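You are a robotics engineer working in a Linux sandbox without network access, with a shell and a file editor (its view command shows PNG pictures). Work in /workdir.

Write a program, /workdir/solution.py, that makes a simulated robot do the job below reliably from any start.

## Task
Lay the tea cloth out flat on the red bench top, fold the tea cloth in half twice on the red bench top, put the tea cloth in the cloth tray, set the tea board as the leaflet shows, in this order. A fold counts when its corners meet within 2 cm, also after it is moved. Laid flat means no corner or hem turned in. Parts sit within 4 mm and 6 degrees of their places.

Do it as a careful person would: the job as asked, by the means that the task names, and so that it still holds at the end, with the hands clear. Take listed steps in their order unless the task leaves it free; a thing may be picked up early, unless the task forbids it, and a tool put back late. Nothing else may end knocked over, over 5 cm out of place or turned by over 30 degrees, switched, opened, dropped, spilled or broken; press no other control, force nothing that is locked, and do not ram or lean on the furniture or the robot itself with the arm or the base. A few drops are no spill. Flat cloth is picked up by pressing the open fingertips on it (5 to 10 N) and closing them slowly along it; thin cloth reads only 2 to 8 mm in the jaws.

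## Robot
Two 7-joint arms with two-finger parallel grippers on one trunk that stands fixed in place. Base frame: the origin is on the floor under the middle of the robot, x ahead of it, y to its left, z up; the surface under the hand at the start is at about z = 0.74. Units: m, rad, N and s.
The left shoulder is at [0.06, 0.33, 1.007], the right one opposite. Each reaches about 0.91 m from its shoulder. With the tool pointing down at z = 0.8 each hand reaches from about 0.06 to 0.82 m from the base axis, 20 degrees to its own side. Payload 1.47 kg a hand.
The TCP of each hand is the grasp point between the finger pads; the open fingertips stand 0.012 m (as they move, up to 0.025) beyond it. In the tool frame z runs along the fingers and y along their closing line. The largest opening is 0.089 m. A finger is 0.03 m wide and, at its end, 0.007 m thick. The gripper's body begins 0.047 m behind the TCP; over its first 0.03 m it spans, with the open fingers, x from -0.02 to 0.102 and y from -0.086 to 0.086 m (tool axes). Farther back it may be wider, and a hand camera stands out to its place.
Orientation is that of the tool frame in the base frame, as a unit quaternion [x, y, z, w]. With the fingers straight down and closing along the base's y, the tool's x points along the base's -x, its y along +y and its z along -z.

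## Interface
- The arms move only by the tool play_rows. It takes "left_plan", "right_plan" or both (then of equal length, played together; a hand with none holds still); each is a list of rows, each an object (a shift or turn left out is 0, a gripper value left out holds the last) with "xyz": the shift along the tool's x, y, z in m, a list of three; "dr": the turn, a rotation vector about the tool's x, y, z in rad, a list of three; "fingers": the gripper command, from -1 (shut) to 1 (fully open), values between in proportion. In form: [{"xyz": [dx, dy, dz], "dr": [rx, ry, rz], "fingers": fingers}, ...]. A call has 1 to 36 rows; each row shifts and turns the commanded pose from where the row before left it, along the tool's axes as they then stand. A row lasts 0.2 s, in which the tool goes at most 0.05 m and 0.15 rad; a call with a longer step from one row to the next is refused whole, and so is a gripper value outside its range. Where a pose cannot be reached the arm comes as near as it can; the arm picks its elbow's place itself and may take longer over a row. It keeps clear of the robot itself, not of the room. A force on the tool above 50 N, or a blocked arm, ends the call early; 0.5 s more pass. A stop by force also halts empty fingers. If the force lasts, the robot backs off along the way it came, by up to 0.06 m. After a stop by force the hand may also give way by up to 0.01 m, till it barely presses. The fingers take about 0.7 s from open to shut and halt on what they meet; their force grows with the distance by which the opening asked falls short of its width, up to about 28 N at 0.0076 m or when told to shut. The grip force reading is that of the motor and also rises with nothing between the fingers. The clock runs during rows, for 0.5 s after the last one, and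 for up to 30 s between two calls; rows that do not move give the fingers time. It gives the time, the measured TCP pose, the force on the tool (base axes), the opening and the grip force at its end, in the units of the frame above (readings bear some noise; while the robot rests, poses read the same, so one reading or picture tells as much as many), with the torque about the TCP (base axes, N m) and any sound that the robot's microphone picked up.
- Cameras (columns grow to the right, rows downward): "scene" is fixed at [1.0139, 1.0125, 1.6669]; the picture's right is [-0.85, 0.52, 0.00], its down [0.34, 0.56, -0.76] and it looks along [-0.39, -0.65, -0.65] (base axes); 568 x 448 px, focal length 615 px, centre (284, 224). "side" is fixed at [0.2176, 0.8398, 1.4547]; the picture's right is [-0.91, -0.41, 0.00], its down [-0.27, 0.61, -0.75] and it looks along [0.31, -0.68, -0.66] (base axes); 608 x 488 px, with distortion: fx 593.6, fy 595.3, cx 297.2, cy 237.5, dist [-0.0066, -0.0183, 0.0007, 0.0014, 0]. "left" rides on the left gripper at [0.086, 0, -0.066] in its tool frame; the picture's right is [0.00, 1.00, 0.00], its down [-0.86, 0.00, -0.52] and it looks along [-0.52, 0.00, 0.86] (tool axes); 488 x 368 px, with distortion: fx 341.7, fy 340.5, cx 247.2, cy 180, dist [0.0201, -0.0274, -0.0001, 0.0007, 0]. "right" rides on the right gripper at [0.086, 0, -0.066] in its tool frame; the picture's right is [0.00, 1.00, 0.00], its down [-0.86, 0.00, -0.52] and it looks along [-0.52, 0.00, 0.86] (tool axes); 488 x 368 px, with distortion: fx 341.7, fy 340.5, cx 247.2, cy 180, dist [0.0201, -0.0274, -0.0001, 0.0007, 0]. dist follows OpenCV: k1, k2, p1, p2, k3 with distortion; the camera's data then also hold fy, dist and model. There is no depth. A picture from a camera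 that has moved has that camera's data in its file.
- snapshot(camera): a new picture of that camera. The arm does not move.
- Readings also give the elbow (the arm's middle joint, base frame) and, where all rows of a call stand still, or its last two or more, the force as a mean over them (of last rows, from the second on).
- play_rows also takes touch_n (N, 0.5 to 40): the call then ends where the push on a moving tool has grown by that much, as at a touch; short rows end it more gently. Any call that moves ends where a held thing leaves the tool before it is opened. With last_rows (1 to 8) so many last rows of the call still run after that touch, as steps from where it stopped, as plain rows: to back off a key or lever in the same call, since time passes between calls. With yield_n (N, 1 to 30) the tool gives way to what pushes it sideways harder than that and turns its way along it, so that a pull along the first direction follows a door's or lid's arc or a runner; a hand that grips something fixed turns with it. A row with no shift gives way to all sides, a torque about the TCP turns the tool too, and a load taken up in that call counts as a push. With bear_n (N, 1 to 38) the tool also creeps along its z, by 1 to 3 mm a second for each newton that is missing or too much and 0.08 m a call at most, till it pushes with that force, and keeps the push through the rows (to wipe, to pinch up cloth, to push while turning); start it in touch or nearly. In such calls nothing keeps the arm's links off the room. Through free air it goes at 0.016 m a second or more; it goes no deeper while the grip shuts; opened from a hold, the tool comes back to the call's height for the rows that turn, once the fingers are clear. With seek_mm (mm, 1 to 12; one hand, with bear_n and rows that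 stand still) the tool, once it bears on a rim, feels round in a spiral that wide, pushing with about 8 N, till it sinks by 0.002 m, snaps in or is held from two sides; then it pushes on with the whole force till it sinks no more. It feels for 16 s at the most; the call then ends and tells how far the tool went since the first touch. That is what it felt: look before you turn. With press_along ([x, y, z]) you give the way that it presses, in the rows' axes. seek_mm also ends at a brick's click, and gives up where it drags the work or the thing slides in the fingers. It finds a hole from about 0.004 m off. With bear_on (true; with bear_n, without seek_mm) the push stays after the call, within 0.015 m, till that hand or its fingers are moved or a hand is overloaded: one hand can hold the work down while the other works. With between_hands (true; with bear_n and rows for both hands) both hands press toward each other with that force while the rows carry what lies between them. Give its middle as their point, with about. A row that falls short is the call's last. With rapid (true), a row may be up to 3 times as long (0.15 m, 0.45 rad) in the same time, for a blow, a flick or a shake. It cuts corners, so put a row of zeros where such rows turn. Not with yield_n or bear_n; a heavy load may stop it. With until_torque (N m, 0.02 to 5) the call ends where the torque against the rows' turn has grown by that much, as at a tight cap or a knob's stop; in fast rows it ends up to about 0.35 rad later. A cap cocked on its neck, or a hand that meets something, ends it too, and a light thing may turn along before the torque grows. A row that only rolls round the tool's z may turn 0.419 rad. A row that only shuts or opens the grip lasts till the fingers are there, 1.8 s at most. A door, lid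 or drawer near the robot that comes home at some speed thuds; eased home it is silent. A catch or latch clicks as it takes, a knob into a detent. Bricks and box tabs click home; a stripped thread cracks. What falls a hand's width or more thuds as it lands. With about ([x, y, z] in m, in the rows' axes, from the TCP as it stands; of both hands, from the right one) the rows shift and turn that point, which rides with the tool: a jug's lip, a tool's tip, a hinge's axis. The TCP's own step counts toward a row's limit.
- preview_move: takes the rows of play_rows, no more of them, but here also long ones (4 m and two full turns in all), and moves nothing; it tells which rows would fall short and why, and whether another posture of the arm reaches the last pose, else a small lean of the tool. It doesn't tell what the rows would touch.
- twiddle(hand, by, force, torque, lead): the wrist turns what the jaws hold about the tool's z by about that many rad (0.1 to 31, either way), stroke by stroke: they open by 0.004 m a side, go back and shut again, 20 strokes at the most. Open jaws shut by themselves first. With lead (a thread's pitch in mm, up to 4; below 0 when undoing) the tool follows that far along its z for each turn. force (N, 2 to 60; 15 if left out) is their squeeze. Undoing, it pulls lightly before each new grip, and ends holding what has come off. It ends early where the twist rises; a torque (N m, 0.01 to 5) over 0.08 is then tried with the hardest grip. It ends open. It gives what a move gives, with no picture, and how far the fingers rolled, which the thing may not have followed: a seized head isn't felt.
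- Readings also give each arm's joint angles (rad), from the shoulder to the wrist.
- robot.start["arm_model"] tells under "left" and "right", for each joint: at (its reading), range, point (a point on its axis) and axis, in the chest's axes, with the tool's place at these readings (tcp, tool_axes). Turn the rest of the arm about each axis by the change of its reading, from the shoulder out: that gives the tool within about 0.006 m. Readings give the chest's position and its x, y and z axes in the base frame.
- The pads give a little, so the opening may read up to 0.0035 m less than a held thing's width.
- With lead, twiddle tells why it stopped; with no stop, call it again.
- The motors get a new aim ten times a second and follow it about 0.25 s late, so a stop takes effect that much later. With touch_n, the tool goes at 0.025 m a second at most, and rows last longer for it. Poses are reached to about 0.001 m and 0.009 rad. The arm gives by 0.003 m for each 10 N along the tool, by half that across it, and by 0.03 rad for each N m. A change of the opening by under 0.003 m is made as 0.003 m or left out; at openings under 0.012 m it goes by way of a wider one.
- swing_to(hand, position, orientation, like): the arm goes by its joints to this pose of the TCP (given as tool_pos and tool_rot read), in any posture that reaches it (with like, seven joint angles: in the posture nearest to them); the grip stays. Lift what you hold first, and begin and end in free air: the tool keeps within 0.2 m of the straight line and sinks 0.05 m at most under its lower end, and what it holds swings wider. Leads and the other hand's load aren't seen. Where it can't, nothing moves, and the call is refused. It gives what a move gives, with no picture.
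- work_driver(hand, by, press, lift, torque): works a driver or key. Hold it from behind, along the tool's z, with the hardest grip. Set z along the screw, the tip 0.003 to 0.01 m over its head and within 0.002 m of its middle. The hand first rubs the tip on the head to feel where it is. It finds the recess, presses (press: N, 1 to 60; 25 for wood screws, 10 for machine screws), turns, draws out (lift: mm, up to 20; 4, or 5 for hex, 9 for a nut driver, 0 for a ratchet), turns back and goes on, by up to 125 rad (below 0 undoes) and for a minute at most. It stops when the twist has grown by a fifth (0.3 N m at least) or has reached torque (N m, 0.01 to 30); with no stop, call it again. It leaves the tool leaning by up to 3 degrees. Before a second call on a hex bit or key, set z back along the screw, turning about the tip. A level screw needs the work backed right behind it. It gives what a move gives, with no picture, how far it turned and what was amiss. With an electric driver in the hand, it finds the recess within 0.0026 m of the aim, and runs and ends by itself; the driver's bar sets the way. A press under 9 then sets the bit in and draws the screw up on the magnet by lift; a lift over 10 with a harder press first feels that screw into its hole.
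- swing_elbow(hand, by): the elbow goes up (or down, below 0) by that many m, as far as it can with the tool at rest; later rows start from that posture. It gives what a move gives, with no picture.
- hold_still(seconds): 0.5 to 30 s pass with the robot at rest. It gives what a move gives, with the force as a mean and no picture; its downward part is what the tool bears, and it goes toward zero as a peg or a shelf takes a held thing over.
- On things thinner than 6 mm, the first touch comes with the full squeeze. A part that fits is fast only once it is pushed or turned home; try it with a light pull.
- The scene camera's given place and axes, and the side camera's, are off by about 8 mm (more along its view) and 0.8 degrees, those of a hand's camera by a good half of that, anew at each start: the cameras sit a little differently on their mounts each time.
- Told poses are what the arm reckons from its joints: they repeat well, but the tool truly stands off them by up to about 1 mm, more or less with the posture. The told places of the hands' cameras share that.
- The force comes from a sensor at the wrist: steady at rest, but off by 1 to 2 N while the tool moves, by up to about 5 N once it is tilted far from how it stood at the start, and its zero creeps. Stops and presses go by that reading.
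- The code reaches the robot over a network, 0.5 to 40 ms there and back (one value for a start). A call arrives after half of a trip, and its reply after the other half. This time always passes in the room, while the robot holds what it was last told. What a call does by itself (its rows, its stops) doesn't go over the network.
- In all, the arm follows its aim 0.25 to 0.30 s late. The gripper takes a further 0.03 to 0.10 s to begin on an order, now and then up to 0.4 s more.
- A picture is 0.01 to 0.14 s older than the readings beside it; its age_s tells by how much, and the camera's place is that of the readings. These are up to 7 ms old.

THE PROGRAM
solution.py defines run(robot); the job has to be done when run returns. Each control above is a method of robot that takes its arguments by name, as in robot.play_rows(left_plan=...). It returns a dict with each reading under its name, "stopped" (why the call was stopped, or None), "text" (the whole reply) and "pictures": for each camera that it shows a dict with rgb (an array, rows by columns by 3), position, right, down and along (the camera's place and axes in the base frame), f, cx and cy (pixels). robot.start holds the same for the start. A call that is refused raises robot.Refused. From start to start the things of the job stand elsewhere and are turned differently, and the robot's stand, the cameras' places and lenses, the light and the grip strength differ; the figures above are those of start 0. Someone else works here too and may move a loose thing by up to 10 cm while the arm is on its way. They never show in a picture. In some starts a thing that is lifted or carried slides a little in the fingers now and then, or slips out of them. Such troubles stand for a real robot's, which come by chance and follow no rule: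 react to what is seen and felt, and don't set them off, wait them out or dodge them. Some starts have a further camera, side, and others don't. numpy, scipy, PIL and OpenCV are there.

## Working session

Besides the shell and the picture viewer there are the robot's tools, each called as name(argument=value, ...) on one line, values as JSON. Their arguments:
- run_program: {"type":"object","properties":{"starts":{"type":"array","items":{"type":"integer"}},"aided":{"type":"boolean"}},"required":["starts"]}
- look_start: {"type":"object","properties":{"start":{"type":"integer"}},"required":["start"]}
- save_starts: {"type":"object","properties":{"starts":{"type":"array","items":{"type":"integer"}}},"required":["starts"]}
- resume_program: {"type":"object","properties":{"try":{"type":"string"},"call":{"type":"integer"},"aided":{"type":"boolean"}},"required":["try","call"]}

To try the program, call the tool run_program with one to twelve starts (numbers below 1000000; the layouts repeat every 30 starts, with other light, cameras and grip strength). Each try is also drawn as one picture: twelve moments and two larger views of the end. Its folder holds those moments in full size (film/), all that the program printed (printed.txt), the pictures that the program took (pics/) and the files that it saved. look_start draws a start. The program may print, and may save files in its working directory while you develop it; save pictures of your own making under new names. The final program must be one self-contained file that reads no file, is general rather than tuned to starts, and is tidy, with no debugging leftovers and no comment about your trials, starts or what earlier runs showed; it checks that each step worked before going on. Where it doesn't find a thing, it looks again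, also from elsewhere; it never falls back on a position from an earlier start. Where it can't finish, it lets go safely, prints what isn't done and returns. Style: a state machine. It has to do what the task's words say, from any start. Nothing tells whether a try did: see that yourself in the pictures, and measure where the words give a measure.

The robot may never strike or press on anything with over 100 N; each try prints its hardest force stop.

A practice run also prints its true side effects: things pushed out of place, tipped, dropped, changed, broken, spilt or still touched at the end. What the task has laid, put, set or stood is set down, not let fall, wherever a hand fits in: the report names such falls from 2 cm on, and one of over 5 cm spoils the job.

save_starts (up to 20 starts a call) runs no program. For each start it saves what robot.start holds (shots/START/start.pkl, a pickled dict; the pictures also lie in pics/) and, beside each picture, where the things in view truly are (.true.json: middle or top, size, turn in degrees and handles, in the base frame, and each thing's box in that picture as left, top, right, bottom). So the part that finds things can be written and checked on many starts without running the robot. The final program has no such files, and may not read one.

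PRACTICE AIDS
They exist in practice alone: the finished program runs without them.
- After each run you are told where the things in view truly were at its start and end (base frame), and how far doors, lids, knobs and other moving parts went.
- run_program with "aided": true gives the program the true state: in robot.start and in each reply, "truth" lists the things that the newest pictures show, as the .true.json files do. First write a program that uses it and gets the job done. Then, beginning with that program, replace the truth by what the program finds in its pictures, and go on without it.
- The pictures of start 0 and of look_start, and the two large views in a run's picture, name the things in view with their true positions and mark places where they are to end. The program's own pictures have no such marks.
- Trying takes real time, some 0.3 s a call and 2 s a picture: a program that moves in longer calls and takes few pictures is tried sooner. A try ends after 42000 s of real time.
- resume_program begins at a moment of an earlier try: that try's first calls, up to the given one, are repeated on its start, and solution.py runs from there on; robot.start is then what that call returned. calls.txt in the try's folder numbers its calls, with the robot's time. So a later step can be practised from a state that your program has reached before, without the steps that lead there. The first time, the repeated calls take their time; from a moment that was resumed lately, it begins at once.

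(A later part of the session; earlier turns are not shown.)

```bash
cd /workdir; cat dev/m_bench.py
```

```text
# A kind of part: the radius and height of its rim, its full height, the width at which it is gripped
# and the fingertips' height there, and its looks (size, green, blue, hollowness) with their leeway.
Kind = namedtuple("Kind", "name count radius rim height width grip looks leeway")
POT = Kind("pot", 1, 0.029, 0.062, 0.062, 0.058, 0.035, (1.02, 0.69, 0.0, 0.65), (0.03, 0.05, 0.05, 0.25))
STRAINER = Kind("strainer", 1, 0.029, 0.045, 0.045, 0.058, 0.037, (1.015, 0.49, 0.11, 0.13), (0.03, 0.04, 0.05, 0.15))
LID = Kind("lid", 1, 0.0255, 0.009, 0.03, 0.017, 0.019, (1.02, 0.65, 0.02, -0.09), (0.03, 0.04, 0.05, 0.08))
CADDY = Kind("caddy", 1, 0.022, 0.064, 0.064, 0.044, 0.036, (0.98, 0.0, -0.3, -0.1), (0.03, 0.12, 0.1, 0.1))
CUP = Kind("cup", 4, 0.022, 0.038, 0.038, 0.044, 0.018, (1.035, 0.7, 0.0, 0.45), (0.03, 0.05, 0.05, 0.18))
KINDS = (POT, STRAINER, LID, CADDY, CUP)

BOARD_SIZE, BOARD_TOP = np.array([0.252, 0.148]), 0.022
TRAY_SIZE, TRAY_TOP = np.array([0.21, 0.21]), 0.022
LEAFLET_SIZE, LEAFLET_TOP = np.array([0.42, 0.193]), 0.27
RECESSES = np.array([  # x and y on the board, and radius
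    [-0.048, 0.038, 0.0247], [0.048, 0.038, 0.0228],
    [-0.096, -0.038, 0.0137], [-0.032, -0.038, 0.0137], [0.032, -0.038, 0.0137], [0.096, -0.038, 0.0137]])
MAP = Grid([0.1, -0.9], [1.0, 1.1], 0.005)
FAN = np.array([heading(angle) for angle in np.arange(0, 2 * PI, PI / 16)])


class Part:
    """A part, its place, the level on which it stands, and how doubtful its sighting was."""

    def __init__(self, kind, at, base=0.0, doubt=0.0):
        self.kind, self.at, self.base, self.doubt = kind, at, base, doubt


class Box(namedtuple("Box", "centre yaw size")):
    """A rectangular thing on the bench."""

    def place(self, local):
        return self.centre + turned(local, self.yaw)

    def distance(self, points):
        """How far points are outside it; below 0 within."""
        beyond = abs(turned(points - self.centre, -self.yaw)) - self.size / 2
        return norm(np.maximum(beyond, 0)) + np.minimum(beyond.max(-1), 0)


def find_box(layer, size, least):
    """The rectangle that best covers a marked patch of the map, or None."""
    half = int(norm(size) / 2 / MAP.cell) + 5
    cells = MAP.cell * np.moveaxis(np.mgrid[-half:half + 1, -half:half + 1], 0, -1)
    best, found = least, None
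    for yaw in np.radians(np.arange(-135, 45 if size[0] != size[1] else -45, 2)):
        distance = Box(np.zeros(2), yaw, size).distance(cells)
        inside = np.clip(0.5 - distance / MAP.cell, 0, 1)
        around = (1 - inside) * (distance < 0.02)
        score = cv2.filter2D(layer.astype(np.float32), -1, inside / inside.sum() - 0.5 * around / around.sum())
        if score.max() > best:
            best, found = score.max(), Box(MAP.low + MAP.cell * np.array(np.unravel_index(score.argmax(), score.shape)), yaw, size)
    return found


def colour_maps(views):
    """For each cell of the map, how many views show it, show bare bench, the board's and the tray's wood."""
    maps = np.zeros((4,) + MAP.shape)
    for view in views:
        green, blue, _ = np.moveaxis(view.tints(), -1, 0)
        yellow = green - blue
        bare = (abs(yellow) < 0.2) & (green > -0.2) & (green < 0.28)
        board = (yellow > 0.48) & (blue < -0.14) & (green > 0.24) & (green < 0.45)
        tray = (yellow > 0.22) & (yellow < 0.48) & (green > 0.08) & (green < 0.3)
        for layer, mask, height in zip(maps, (np.ones_like(bare), bare, board, tray), (0, 0, BOARD_TOP, 0.012)):
            image, shown = view.plan(MAP, BENCH_Z + height, mask.astype(np.float32))
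            layer += image * shown
    return maps[0], maps[1], maps[2] / np.maximum(maps[0], 1), maps[3] / np.maximum(maps[0], 1)


def fit_circle(grid, image, shown, centre, radius, reaches):
    """Fits a circle to the places where an image falls off outward. Also returns the share that fits."""
    for far in reaches:
        offsets = np.linspace(-far, far, 25) * grid.cell
        ways = FAN[grid.sample(shown.astype(np.float32), centre + (radius + 3 * grid.cell) * FAN) > 0.99]
        if len(ways) < 12:
            return centre, radius, 0.0
        profiles = grid.sample(image, centre + (radius + offsets[:, None]) * ways[:, None])
        points = centre + (radius + falls(profiles, offsets))[:, None] * ways
        fit = optimize.least_squares(lambda x: (norm(points - x[:2]) - x[2]) / grid.cell, np.r_[centre, radius],
                                     loss="cauchy", f_scale=0.4, x_scale=grid.cell)
        centre, radius = fit.x[:2], fit.x[2]
    return centre, radius, (abs(fit.fun) < 0.7).sum() / len(FAN)


def find_parts(view, base=0.0):
    """The parts that stand upright at a level in a picture, known by their rims."""
    level = BENCH_Z + base + 0.04
    depth = view.eye[2] - level
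    corners = view.ground(np.array([[0, 0], [0, 1], [1, 0], [1, 1]]) * view.rgb.shape[1::-1], level)[:, :2]
    grid = Grid(np.maximum(corners.min(0), view.eye[:2] - 1.3 * depth), np.minimum(corners.max(0), view.eye[:2] + 1.3 * depth),
                max(depth / view.K[0, 0], 0.0008))
    image, shown = view.plan(grid, level, view.tints())
    green, blue, light = np.moveaxis(image, -1, 0)
    pale = light + (green - blue) / 3 - blue
    edge = pale if base == 0 else abs(green + blue) + 0.6 * pale if base < 0.06 else 2 * (green - blue) + 0.3 * light
    glare = (view.plan(grid, level)[0][..., 0] > 245).astype(np.float32)
    slope = np.array(np.gradient(cv2.GaussianBlur(edge, (0, 0), 1.0))) * ndimage.binary_erosion(shown, iterations=3)
    slope = (slope / (np.hypot(*slope) + 0.03)).astype(np.float32)
    radii = np.array([kind.radius * depth / (depth + 0.04 - kind.rim) for kind in KINDS])
    guesses = np.outer(radii, 1.02 + np.array([-0.006, 0, 0.006]) / depth).ravel()
    scores = []
    for radius in guesses / grid.cell:
        steps = np.mgrid[-int(radius) - 4:int(radius) + 5, -int(radius) - 4:int(radius) + 5]
        ring = np.exp(-(np.hypot(*steps) - radius) ** 2 / 2)
        scores.append(-sum(cv2.filter2D(slope[k], -1, ring * steps[k] / radius / ring.sum()) for k in (0, 1)))
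    best = np.max(scores, axis=0)
    parts = []
    for cell in np.argwhere((best == ndimage.maximum_filter(best, int(2 * radii.min() / grid.cell))) & (best > 0.33)):
        guess = guesses[np.argmax([score[tuple(cell)] for score in scores])]
        centre, radius, share = fit_circle(grid, edge, shown, grid.low + grid.cell * cell, guess, (3.5, 2.5))

        def band(layer, inner, outer):
            return np.median(grid.sample(layer, centre + radius * np.linspace(inner, outer, 4)[:, None, None] * FAN))

        looks = band(green, 0.6, 0.9), band(blue, 0.6, 0.9), band(pale, 0.88, 0.95) - band(pale, 0.6, 0.75)
        if band(glare, 0, 0.9) > 0.5 and base < 0.06 and abs(radius / radii[KINDS.index(CADDY)] - 1) < 0.05:
            looks = CADDY.looks[1:]
        odds = [norm((np.r_[radius / size, looks] - kind.looks) / kind.leeway) for kind, size in zip(KINDS, radii)]
        if share > 0.6 and min(odds) < 4.5:
            kind = KINDS[np.argmin(odds)]
            at = view.ground(view.project(np.r_[centre, level]), BENCH_Z + base + kind.rim)[:2]
            parts.append(Part(kind, at, base, min(odds) + 8 * (1 - share) + 2 * norm(at - view.eye[:2]) / depth))
    return parts


def board_edges():
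    """Points along the edges of the board, and the way outward at each."""
    normals = np.repeat([[1, 0], [-1, 0], [0, 1], [0, -1]], 20, axis=0)
    along = np.tile(np.linspace(-0.9, 0.9, 20), 4)[:, None] * abs(normals[:, ::-1])
    return (normals + along) * BOARD_SIZE / 2, normals


def fit_board(views, board, mount, calibrate):
    """Fits the board to its edges in pictures from above; to calibrate, also the camera's seat on its mount."""
    points, normals = board_edges()
    level = BENCH_Z + BOARD_TOP
    spread = np.r_[0.004, 0.004, 0.008, 0.008, 0.008, 0.008] * calibrate
    state = np.r_[np.zeros(6), board.centre, board.yaw, 0]
    for far in (0.018, 0.006, 0.004):
        offsets, found = np.linspace(-far, far, 41), []
        for view in views:
            view.seat(mount + state[:6] * spread)
            lines = state[6:8] + turned(points[:, None] + offsets[:, None] * normals[:, None], state[8])
            pixels = view.project(np.dstack([lines, np.full(lines.shape[:2], level)])).astype(np.float32)
            image = cv2.GaussianBlur(view.rgb[..., 1].astype(np.float32), (0, 0), 0.7)
            shown = cv2.remap(view.clear, pixels, None, cv2.INTER_NEAREST).all(1)
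            edges = points + falls(cv2.remap(image, pixels, None, cv2.INTER_CUBIC), offsets)[:, None] * normals
            found.append((view, view.project(np.c_[state[6:8] + turned(edges, state[8]), np.full(len(edges), level)]), shown))

        def misfit(x):
            return np.concatenate([
                (((turned(view.seat(mount + x[:6] * spread).ground(pixels, level)[:, :2] - x[6:8], -x[8]) - points) * normals).sum(1)
                 - x[9])[shown] for view, pixels, shown in found])

        state = optimize.least_squares(lambda x: np.r_[misfit(x) / 0.0004, x[:6], x[9] / 0.0005], state, loss="cauchy",
                                       x_scale=np.r_[np.ones(6), 0.003, 0.003, 0.01, 0.001]).x
    if (abs(misfit(state)) < 0.0008).sum() < 40 * len(views):
        raise Trouble("the board's edges are not where they were expected")
    return Box(state[6:8], state[8], BOARD_SIZE), mount + state[:6] * spread


def recess_darkness(view, board):
    """How much darker the picture is within the recesses than around them."""
    rings = board.place(RECESSES[:, None, None, :2] + (RECESSES[:, 2, None] + [-0.003, 0.004])[..., None, None] * FAN)
    light = lookup(view.tints()[..., 2], view.project(np.concatenate([rings, np.full(rings.shape[:-1] + (1,), BENCH_Z + BOARD_TOP)], -1)))
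    return np.median(light[:, 1] - light[:, 0], axis=1)


class Bench:
    """What is known of the bench top and the things on it."""

    def __init__(self, arms):
        self.arms = arms
        self.board = self.tray = self.leaflet = self.zone = self.heap = None
        self.loose, self.seated = [], {}
        self.surveys = 0

    def survey(self):
        """Looks over the whole bench with both hands' cameras; if parts are missing, once more from other places."""
        arms, views = self.arms, []
        for _ in range(2):
            aside = np.array([(0, 0), (0.05, 0.07), (-0.02, 0.12)][self.surveys % 3])
            self.surveys += 1
            for ys, xs in (((0.32, -0.3), (0.36, 0.53, 0.7)), ((0.64, 0.02), (0.7, 0.53, 0.36))):
                for x in xs:
                    arms.move({hand: view_pose(above(aside + [x, y], 0), 0.5, PI, hand=hand) for hand, y in zip(HANDS, ys)}, width=OPEN)
                    views += [arms.view(hand) for hand in HANDS]
            if self.outline(views)[1][0] < -0.58:
                for x in (0.38, 0.66):
                    arms.move({"right": view_pose(above([x, -0.56], 0), 0.5, PI, hand="right")})
                    views.append(arms.view("right"))
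            self.read(views)
            arms.rest["right"] = pose_at("right", [0.49, max(self.ends[0] - 0.04, -0.55), 1.08], PI)
            arms.park(HANDS)
            dbg(log, "survey", len(self.loose), len(self.seated))
            if len(self.loose) + len(self.seated) >= len(SEATS):
                return

    def outline(self, views):
        """The bench's near edge, and its ends."""
        bare = largest(ndimage.binary_opening(colour_maps(views)[1] > 0.6, iterations=2))
        rows, columns = np.flatnonzero(bare.sum(1) > 60), np.flatnonzero(bare.sum(0) > 25)
        if not len(rows) or not len(columns):
            raise Trouble("the bench is not in view")
        return MAP.low[0] + MAP.cell * rows[0], MAP.low[1] + MAP.cell * columns[[0, -1]]

    def read(self, views):
        cells = MAP.points()
        seen, bare, board, tray = colour_maps(views)
        self.near, self.ends = self.outline(views)
        self.top = (cells[..., 0] >= self.near) & (cells[..., 1] >= self.ends[0]) & (cells[..., 1] <= self.ends[1])
        taken = self.top & (bare < 0.6)
        found = find_box(board * self.top, BOARD_SIZE, 0.25), find_box(tray * self.top, TRAY_SIZE, 0.25) or self.tray
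        if None in found:
            raise Trouble("the board or the tray is not in view")
        self.take_board(found[0])
        self.tray = found[1]
        taken &= (self.board.distance(cells) > 0.012) & (self.tray.distance(cells) > 0.012)
        self.leaflet = find_box(taken * np.where(seen > 0, 1.0, 0.5), LEAFLET_SIZE, 0.35) or Box(np.array([2.0, 0]), 0, LEAFLET_SIZE)
        taken &= self.leaflet.distance(cells) > 0.012
        self.loose = []
        for part in sorted((part for view in views for part in find_parts(view)), key=lambda part: part.doubt):
            if (part.doubt < 7 and self.near - 0.02 < part.at[0] < 0.87
                    and self.leaflet.distance(part.at) > 0 and self.board.distance(part.at) > 0
                    and all(norm(part.at - other.at) > 0.035 for other in self.loose)
                    and sum(other.kind is part.kind for other in self.loose) < part.kind.count):
                self.loose.append(part)
                taken &= norm(cells - part.at) > part.kind.radius + 0.008
        self.clutter = ndimage.binary_opening(taken & (seen > 0), iterations=2)
        self.heap = largest(self.clutter & (cells[..., 0] < 0.86))

    def heap_middle(self):
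        """The middle of the largest thing that is none of those known, or None."""
        return MAP.points()[self.heap].mean(0) if self.heap.sum() * MAP.cell ** 2 > 0.004 else None

    def open_cells(self, grid, parts=True):
        """The cells of the bench top on which nothing known stands."""
        cells = grid.points()
        free = self.inset(cells) > 0.004
        for box in (self.board, self.tray, self.leaflet):
            free &= box.distance(cells) > 0.008
        for part in self.loose if parts else ():
            free &= norm(cells - part.at) > part.kind.radius + 0.012
        return free

    def choose_zone(self):
        """Picks the work place for the cloth, and the place of its first fold."""
        cells, free = MAP.points(), self.open_cells(MAP, False)
        costs = 8 * np.maximum(0.2 - MAP.cell * ndimage.distance_transform_cdt(free, "chessboard"), 0)
        costs += 3 * np.maximum(0.24 - self.leaflet.distance(cells), 0) + norm((cells - [0.48, 0]) * [0.6, 1])
        costs += 3 * np.maximum(cells[..., 1] - 0.08, 0)
        for hand in HANDS:
            costs += 4 * np.maximum(reach(hand, cells + [0.15, SIDE[hand] * 0.06]) - 0.71, 0)
        for part in self.loose:
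            costs += 0.03 * (abs(cells - part.at).max(-1) < 0.25)
        self.zone = cells[np.unravel_index(np.argmin(costs), costs.shape)]
        ahead = ~free & (abs(cells[..., 1] - self.zone[1]) < 0.16) & (cells[..., 0] > self.zone[0])
        self.far = cells[ahead][:, 0].min(initial=1.0)
        self.fold = np.array([max(self.near + 0.16, min(self.far - 0.2, 0.47)), self.zone[1]])

    def out_of_way(self, points):
        """How far points are from where the cloth and the hands need room."""
        heap = self.zone if self.heap_middle() is None else self.heap_middle()
        boxes = (Box(self.zone, 0, np.array([0.49, 0.53])), Box(self.fold - [0.035, 0.25], 0, np.array([0.24, 0.2])),
                 Box((heap + self.zone) / 2, angle_of(heap - self.zone), np.array([norm(heap - self.zone), 0.28])))
        return np.min([box.distance(points) for box in boxes], axis=0)

    def find_tray(self):
        self.arms.move({"left": view_pose(above(self.tray.centre - [0.03, 0], 0), 0.45, PI, hand="left")}, width=OPEN)
        tray = find_box(colour_maps([self.arms.view("left")])[3] * self.top, TRAY_SIZE, 0.25)
        if tray is None:
            raise Trouble("the tray is not where it was")
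        self.tray = tray

    def surroundings(self, points, skip=()):
        """The level distance from points to each thing on the bench, and the things' heights."""
        parts = [part for part in self.loose + list(self.seated.values()) if part not in skip]
        discs = [[*part.at, part.kind.radius, part.base + part.kind.rim + 0.008 * (part.kind is LID)] for part in parts]
        discs += [[*part.at, LID.width / 2, part.base + LID.height] for part in parts if part.kind is LID]
        discs += [[*cell, 0.014, 0.06 if cell[0] < 0.85 else 0.15] for cell in MAP.points()[::4, ::4][self.clutter[::4, ::4]]]
        discs = np.array(discs + [[2, 0, 0, 0]])
        points = np.asarray(points)[..., :2]
        boxes = [(self.board, BOARD_TOP), (self.tray, TRAY_TOP)] + [
            (self.leaflet._replace(size=LEAFLET_SIZE * [1, 1 - low]), LEAFLET_TOP * (low + 0.25)) for low in (0, 0.25, 0.5, 0.75)]
        distances = np.concatenate([norm(points[..., None, :] - discs[:, :2]) - discs[:, 2],
                                    np.stack([box.distance(points) for box, _ in boxes], -1)], -1)
        return distances, np.r_[discs[:, 3], [height for _, height in boxes]]

    def gaps(self, poses, width, skip=()):
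        """The room that a hand has at each pose."""
        shape = hand_shape(width)
        centres = placed(poses, shape)
        distances, heights = self.surroundings(centres, skip)
        return (np.hypot(np.maximum(distances, 0), np.maximum(centres[..., 2:] - BENCH_Z - heights, 0)).min(-1) - shape[:, 3]).min(-1)

    def inset(self, points):
        """How far points are within the edges of the bench top."""
        return np.minimum(points[..., 0] - self.near, np.minimum(points[..., 1] - self.ends[0], self.ends[1] - points[..., 1]))

    def take_board(self, box):
        """Keeps a newly seen place of the board, the same way round as before."""
        flip = self.board is not None and np.cos(box.yaw - self.board.yaw) < 0
        self.board = box._replace(yaw=wrap(box.yaw + PI * flip))
        for seat, part in self.seated.items():
            part.at = self.place_of(seat)

    def place_of(self, seat):
        return self.board.place(RECESSES[seat.recess, :2])

    def board_pose(self, height, turn=0.0, tilt=0.28):
        """A pose with the left camera over the board, so that it sees none of its sides."""
        yaw = easy_yaw("left", self.board.centre) + turn
        pose = np.r_[0, 0, 0, yaw, -tilt * heading(yaw)]
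        pose[:3] = above(self.board.centre - 0.05 * heading(yaw), BOARD_TOP + height) - rotation(pose) @ CAMERA_AT
        return pose

    def calibrate(self):
        """Finds how the left camera sits on its mount, and which way round the board lies."""
        arms, views = self.arms, []
        for height, turn, tilt in ((0.4, 0, 0.3), (0.4, 1.5, 0.4), (0.22, 1.5, 0.2), (0.22, 0, 0.2), (0.22, -1.5, 0.2), (0.4, -1.5, 0.4)):
            arms.move({"left": self.board_pose(height, turn, tilt)}, width=OPEN)
            views.append(arms.view("left"))
        arms.park(["left"])
        board, arms.mounts["left"] = fit_board(views, self.board, np.zeros(6), True)
        self.board = max((board, board._replace(yaw=wrap(board.yaw + PI))), key=lambda box: recess_darkness(views[0], box).sum())
```

```bash
cd /workdir; sed -n 262,352p dev/m_cloth.py; echo -------; grep -n "def squeeze_edge" -A75 dev_087/m_cloth.py
```

```text
        self.slide_jaws(grips, np.r_[np.arange(width, 0.0125, -0.006), 0], lead, 9)
        arms.shift(grips, [0, 0, lift], step=0.0125)
        dbg(st, arms, "held", grips)
        if not all(self.holds(hand) for hand in grips):
            raise Trouble("the pinch holds no cloth")

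    def slide_jaws(self, hands, widths, lead, force):
        plans = {hand: [{}, {}] + [{"fingers": finger_command(new), "xyz": (self.inward[hand] * lead * (old - new) / 2).tolist()}
                                   for old, new in zip(widths, widths[1:])] + [{}] for hand in hands}
        self.arms.play(plans, bear_n=force)

    def unpinch(self, hands, width=PLEAT, lead=1.0, floor=0.002):
        """Presses the pleats down and draws them out again."""
        arms = self.arms
        arms.move({hand: arms.pose(hand) + [0, 0, BENCH_Z + floor - arms.tip(hand)[2], 0, 0, 0] for hand in hands}, step=0.01)
        self.slide_jaws(hands, np.r_[0.003, np.arange(0.012, width + 0.008, 0.006)], lead, 6)
        arms.shift(hands, [0, 0, 0.04], step=0.02, rapid=False)

    def slip_off(self, hand, width, *then):
        """Opens a hand a little and draws it back along its fingers."""
        arms = self.arms
        arms.grip([hand], width)
        pose = arms.pose(hand)
        arms.move({hand: [pose - np.r_[0.033 * rotation(pose)[:, 2], 0, 0, 0], *then]}, step=0.02)


class Spreader(Cloth):
    """Gets the cloth to lie flat."""

    def take_up(self, sight, turn):
        """Takes the cloth by the top of a heap, or else by a pleat, and lifts it. Returns the hand."""
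        arms = self.arms
        place = sight.core[np.argmax(sight.core @ heading(turn))]
        hand = "left" if reach("left", place) < max(reach("right", place), 0.62) else "right"
        arms.move({OTHER[hand]: arms.rest[OTHER[hand]]})
        if sight.open_share() < 0.6:
            arms.move({hand: [tips_at(hand, place, z, PI) for z in (0.13, 0.075)]}, width=0.04)
            arms.move({hand: tips_at(hand, place, 0.02, PI)}, step=0.005, touch_n=2)
            arms.grip([hand], 0)
            dbg(st, arms, "ridge", [hand])
        if not self.holds(hand):
            self.pinch({hand: (place - [0, 0.03], heading(PI / 2), PI)}, 0.06, 0)
        arms.move({hand: [tips_at(hand, place, 0.42, PI), self.hang(hand, 0.42)]}, step=0.03)
        return hand

    def hang(self, holder, height, turn=0.0):
        """The pose in which a hand lets the cloth hang over the work place."""
        return tips_at(holder, self.bench.zone, height, easy_yaw(holder, self.bench.zone) + SIDE[holder] * turn)

    def hanging_tip(self, holder, height):
        """Turns the hanging cloth before the other hand's camera. Returns its lowest tip."""
        arms, viewer, zone = self.arms, OTHER[holder], self.bench.zone
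        post = view_pose(above(zone, 0.1), 0.36, side_bearing(viewer), -0.55)
        plane = np.mgrid[-0.12:0.12:0.004, 0.004:0.1:0.004]
        plane = above(zone, 0) + plane[0, ..., None] * np.r_[across(heading(post[3])), 0] + plane[1, ..., None] * [0, 0, 1]
        for _ in range(5):
            arms.move({holder: self.hang(holder, height, 2.0), viewer: post})
            view = arms.view(viewer, 0.8)
            cloth = lookup(hanging_mask(view), view.project(plane))
            lowest = plane[cloth][:, 2].min() - BENCH_Z if cloth.sum() > 20 else 0.145
            height = float(np.clip(height + 0.055 - lowest, 0.16, 0.47))
            if 0.006 < lowest < 0.1:
                break
        views = []
        for turn in np.linspace(2.0, -1.0, 6):
            arms.move({holder: self.hang(holder, height, turn)})
            views.append((arms.view(viewer, 0.6), arms.pose(holder)))
        tip = tip_from_views(views, lambda points: abs(points[:, :2] - zone).max(1) < 0.22)
        dbg(check_tip, self, views, tip)
        if tip is None:
            raise Trouble("no tip of the hanging cloth shows")
        return tip

    def take_tip(self, holder, tip):
        """The free hand takes a hanging tip from the side, and the holder lets go. Returns who holds."""
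        arms, taker = self.arms, OTHER[holder]
        length = -tip[2]
        way = heading(side_bearing(taker))
        ahead = np.r_[way, 0]
        pose = min((self.hang(holder, length + 0.13, turn) for turn in np.linspace(-1.0, 2.2, 17)),
                   key=lambda pose: hung_at(pose, tip) @ ahead + 0.005 * heading(pose[3])[1] * SIDE[holder])
        aim = hung_at(pose, tip) + [0, 0, 0.012]

        def sideways(point):
            return pose_at(taker, point, angle_of(way), way * (PI / 2 - 0.3), beyond=0.008)

        arms.move({holder: pose, taker: sideways(aim - 0.15 * ahead + [0, 0, 0.04])})
        arms.move({taker: sideways(aim - 0.06 * ahead)}, width=0.075)
        arms.move({taker: sideways(aim)}, step=0.02)
        arms.grip([taker], 0)
        dbg(st, arms, "air")
-------
746:    def squeeze_edge(self, edge, way, yaw):
747-        """Takes all layers at an edge, with one finger on them and the other on the bench. Returns how far in it holds."""
748-        arms = self.arms
749-        for depth in (0.043, 0.05):
750-            width = depth + 0.008
751-            middle = edge + way * (depth - width / 2)
752-            arms.move({"left": [pose_at("left", above(middle, z), yaw, 0.1 * way, tip_length(width)) for z in (0.08, 0.035)]}, width=width)
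753-            arms.shift(["left"], [0, 0, BENCH_Z - 0.008 - arms.tip("left")[2]], step=0.005, touch_n=3)
754-            self.inward["left"] = rotation(arms.pose("left")).T @ np.r_[way, 0]
755-            self.slide_jaws(["left"], np.r_[np.arange(width, 0.0125, -0.004), 0], 1, 7)
756-            dbg(st, arms, "shut", ["left"])
757-            arms.shift(["left"], [0, 0, 0.025], step=0.0125)
758-            dbg(st, arms, "edge", ["left"])
759-            if 0.0028 < arms.width("left") < 0.013:
760-                return depth
761-            self.unpinch(["left"], width, 1, 0.004)
762-        raise Trouble("the grip does not hold all layers")
763-
764-    def stow(self, sight):
765-        """Takes the folded cloth by the edge of its first fold and draws it into the tray, with its hems trailing."""
766-        arms, bench, tray = self.arms, self.bench, self.bench.tray
767-        centre, edge = sight.quad.mean(0), sight.middles[np.argmax(sight.middles[:, 0])]
768-        way = unit(sight.middles[np.argmin(sight.middles[:, 0])] - edge)
769-
770-        def effort(option):
771-            yaw, turn = option
772-            trail = turned(way, turn)
773-            first = twist("left", centre, yaw)
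774-            last = first + turn + easy_yaw("left", centre) - easy_yaw("left", tray.centre)
775-            poses = [tips_at("left", tray.centre + far * trail, high, yaw + turn, 0.1 * trail) for far, high in ((-0.04, 0.01), (0.14, 0.12))]
776-            distances, heights = bench.surroundings(tray.centre + 0.15 * trail)
777-            return (0.3 * abs(turn) + 0.1 * heading(yaw)[1] + 10 * max(abs(first) - 2.4, abs(last) - 2.4, 0)
778-                    + 10 * abs(poses[0][4:] @ trail - 0.1) + 3 * norm(poses[0][4:]) + 2 * norm(poses[1][4:])
779-                    + 50 * max(0.09 - distances[heights > 0.04].min(), 0) + 20 * max(0.08 - bench.inset(tray.centre + 0.15 * trail), 0))
780-
781-        yaw, turn = min(((angle_of(way) + side * PI / 2, wrap(tray.yaw + k * PI / 2 - angle_of(way))) for side in (-1, 1) for k in range(4)), key=effort)
782-        arms.move({"left": tips_at("left", edge, 0.14, yaw)})
783-        depth = self.squeeze_edge(edge, way, yaw)
784-        goal, trail, length = tray.centre + turned(edge + (depth - 0.007) * way - centre, turn), turned(way, turn), CLOTH_SIDE / 2 - depth
785-        lean = tips_at("left", goal - 0.02 * trail, 0, yaw + turn, 0.1 * trail)[4:]
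786-        dbg(log, "stow yaw %.2f turn %.2f" % (yaw, turn), "lean", lean, "trail", trail)
787-        rim = (tray.centre - goal) @ trail + TRAY_SIZE[0] / 2
788-        track = ((rim + 0.04, length + 0.08), (rim + 0.035, length + 0.015), (rim - 0.02, 0.075), (rim - 0.07, 0.045), (0.025, 0.026), (0, 0.014))
789-        arms.move({"left": [tips_at("left", arms.tip("left"), length + 0.08, yaw)]
790-                   + [tips_at("left", goal + far * trail, high, yaw + turn, lean) for far, high in track]}, step=0.025)
791-        dbg(st, arms, "in tray", ["left"])
792-        self.unpinch(["left"], depth + 0.004, 1, 0.009)
```

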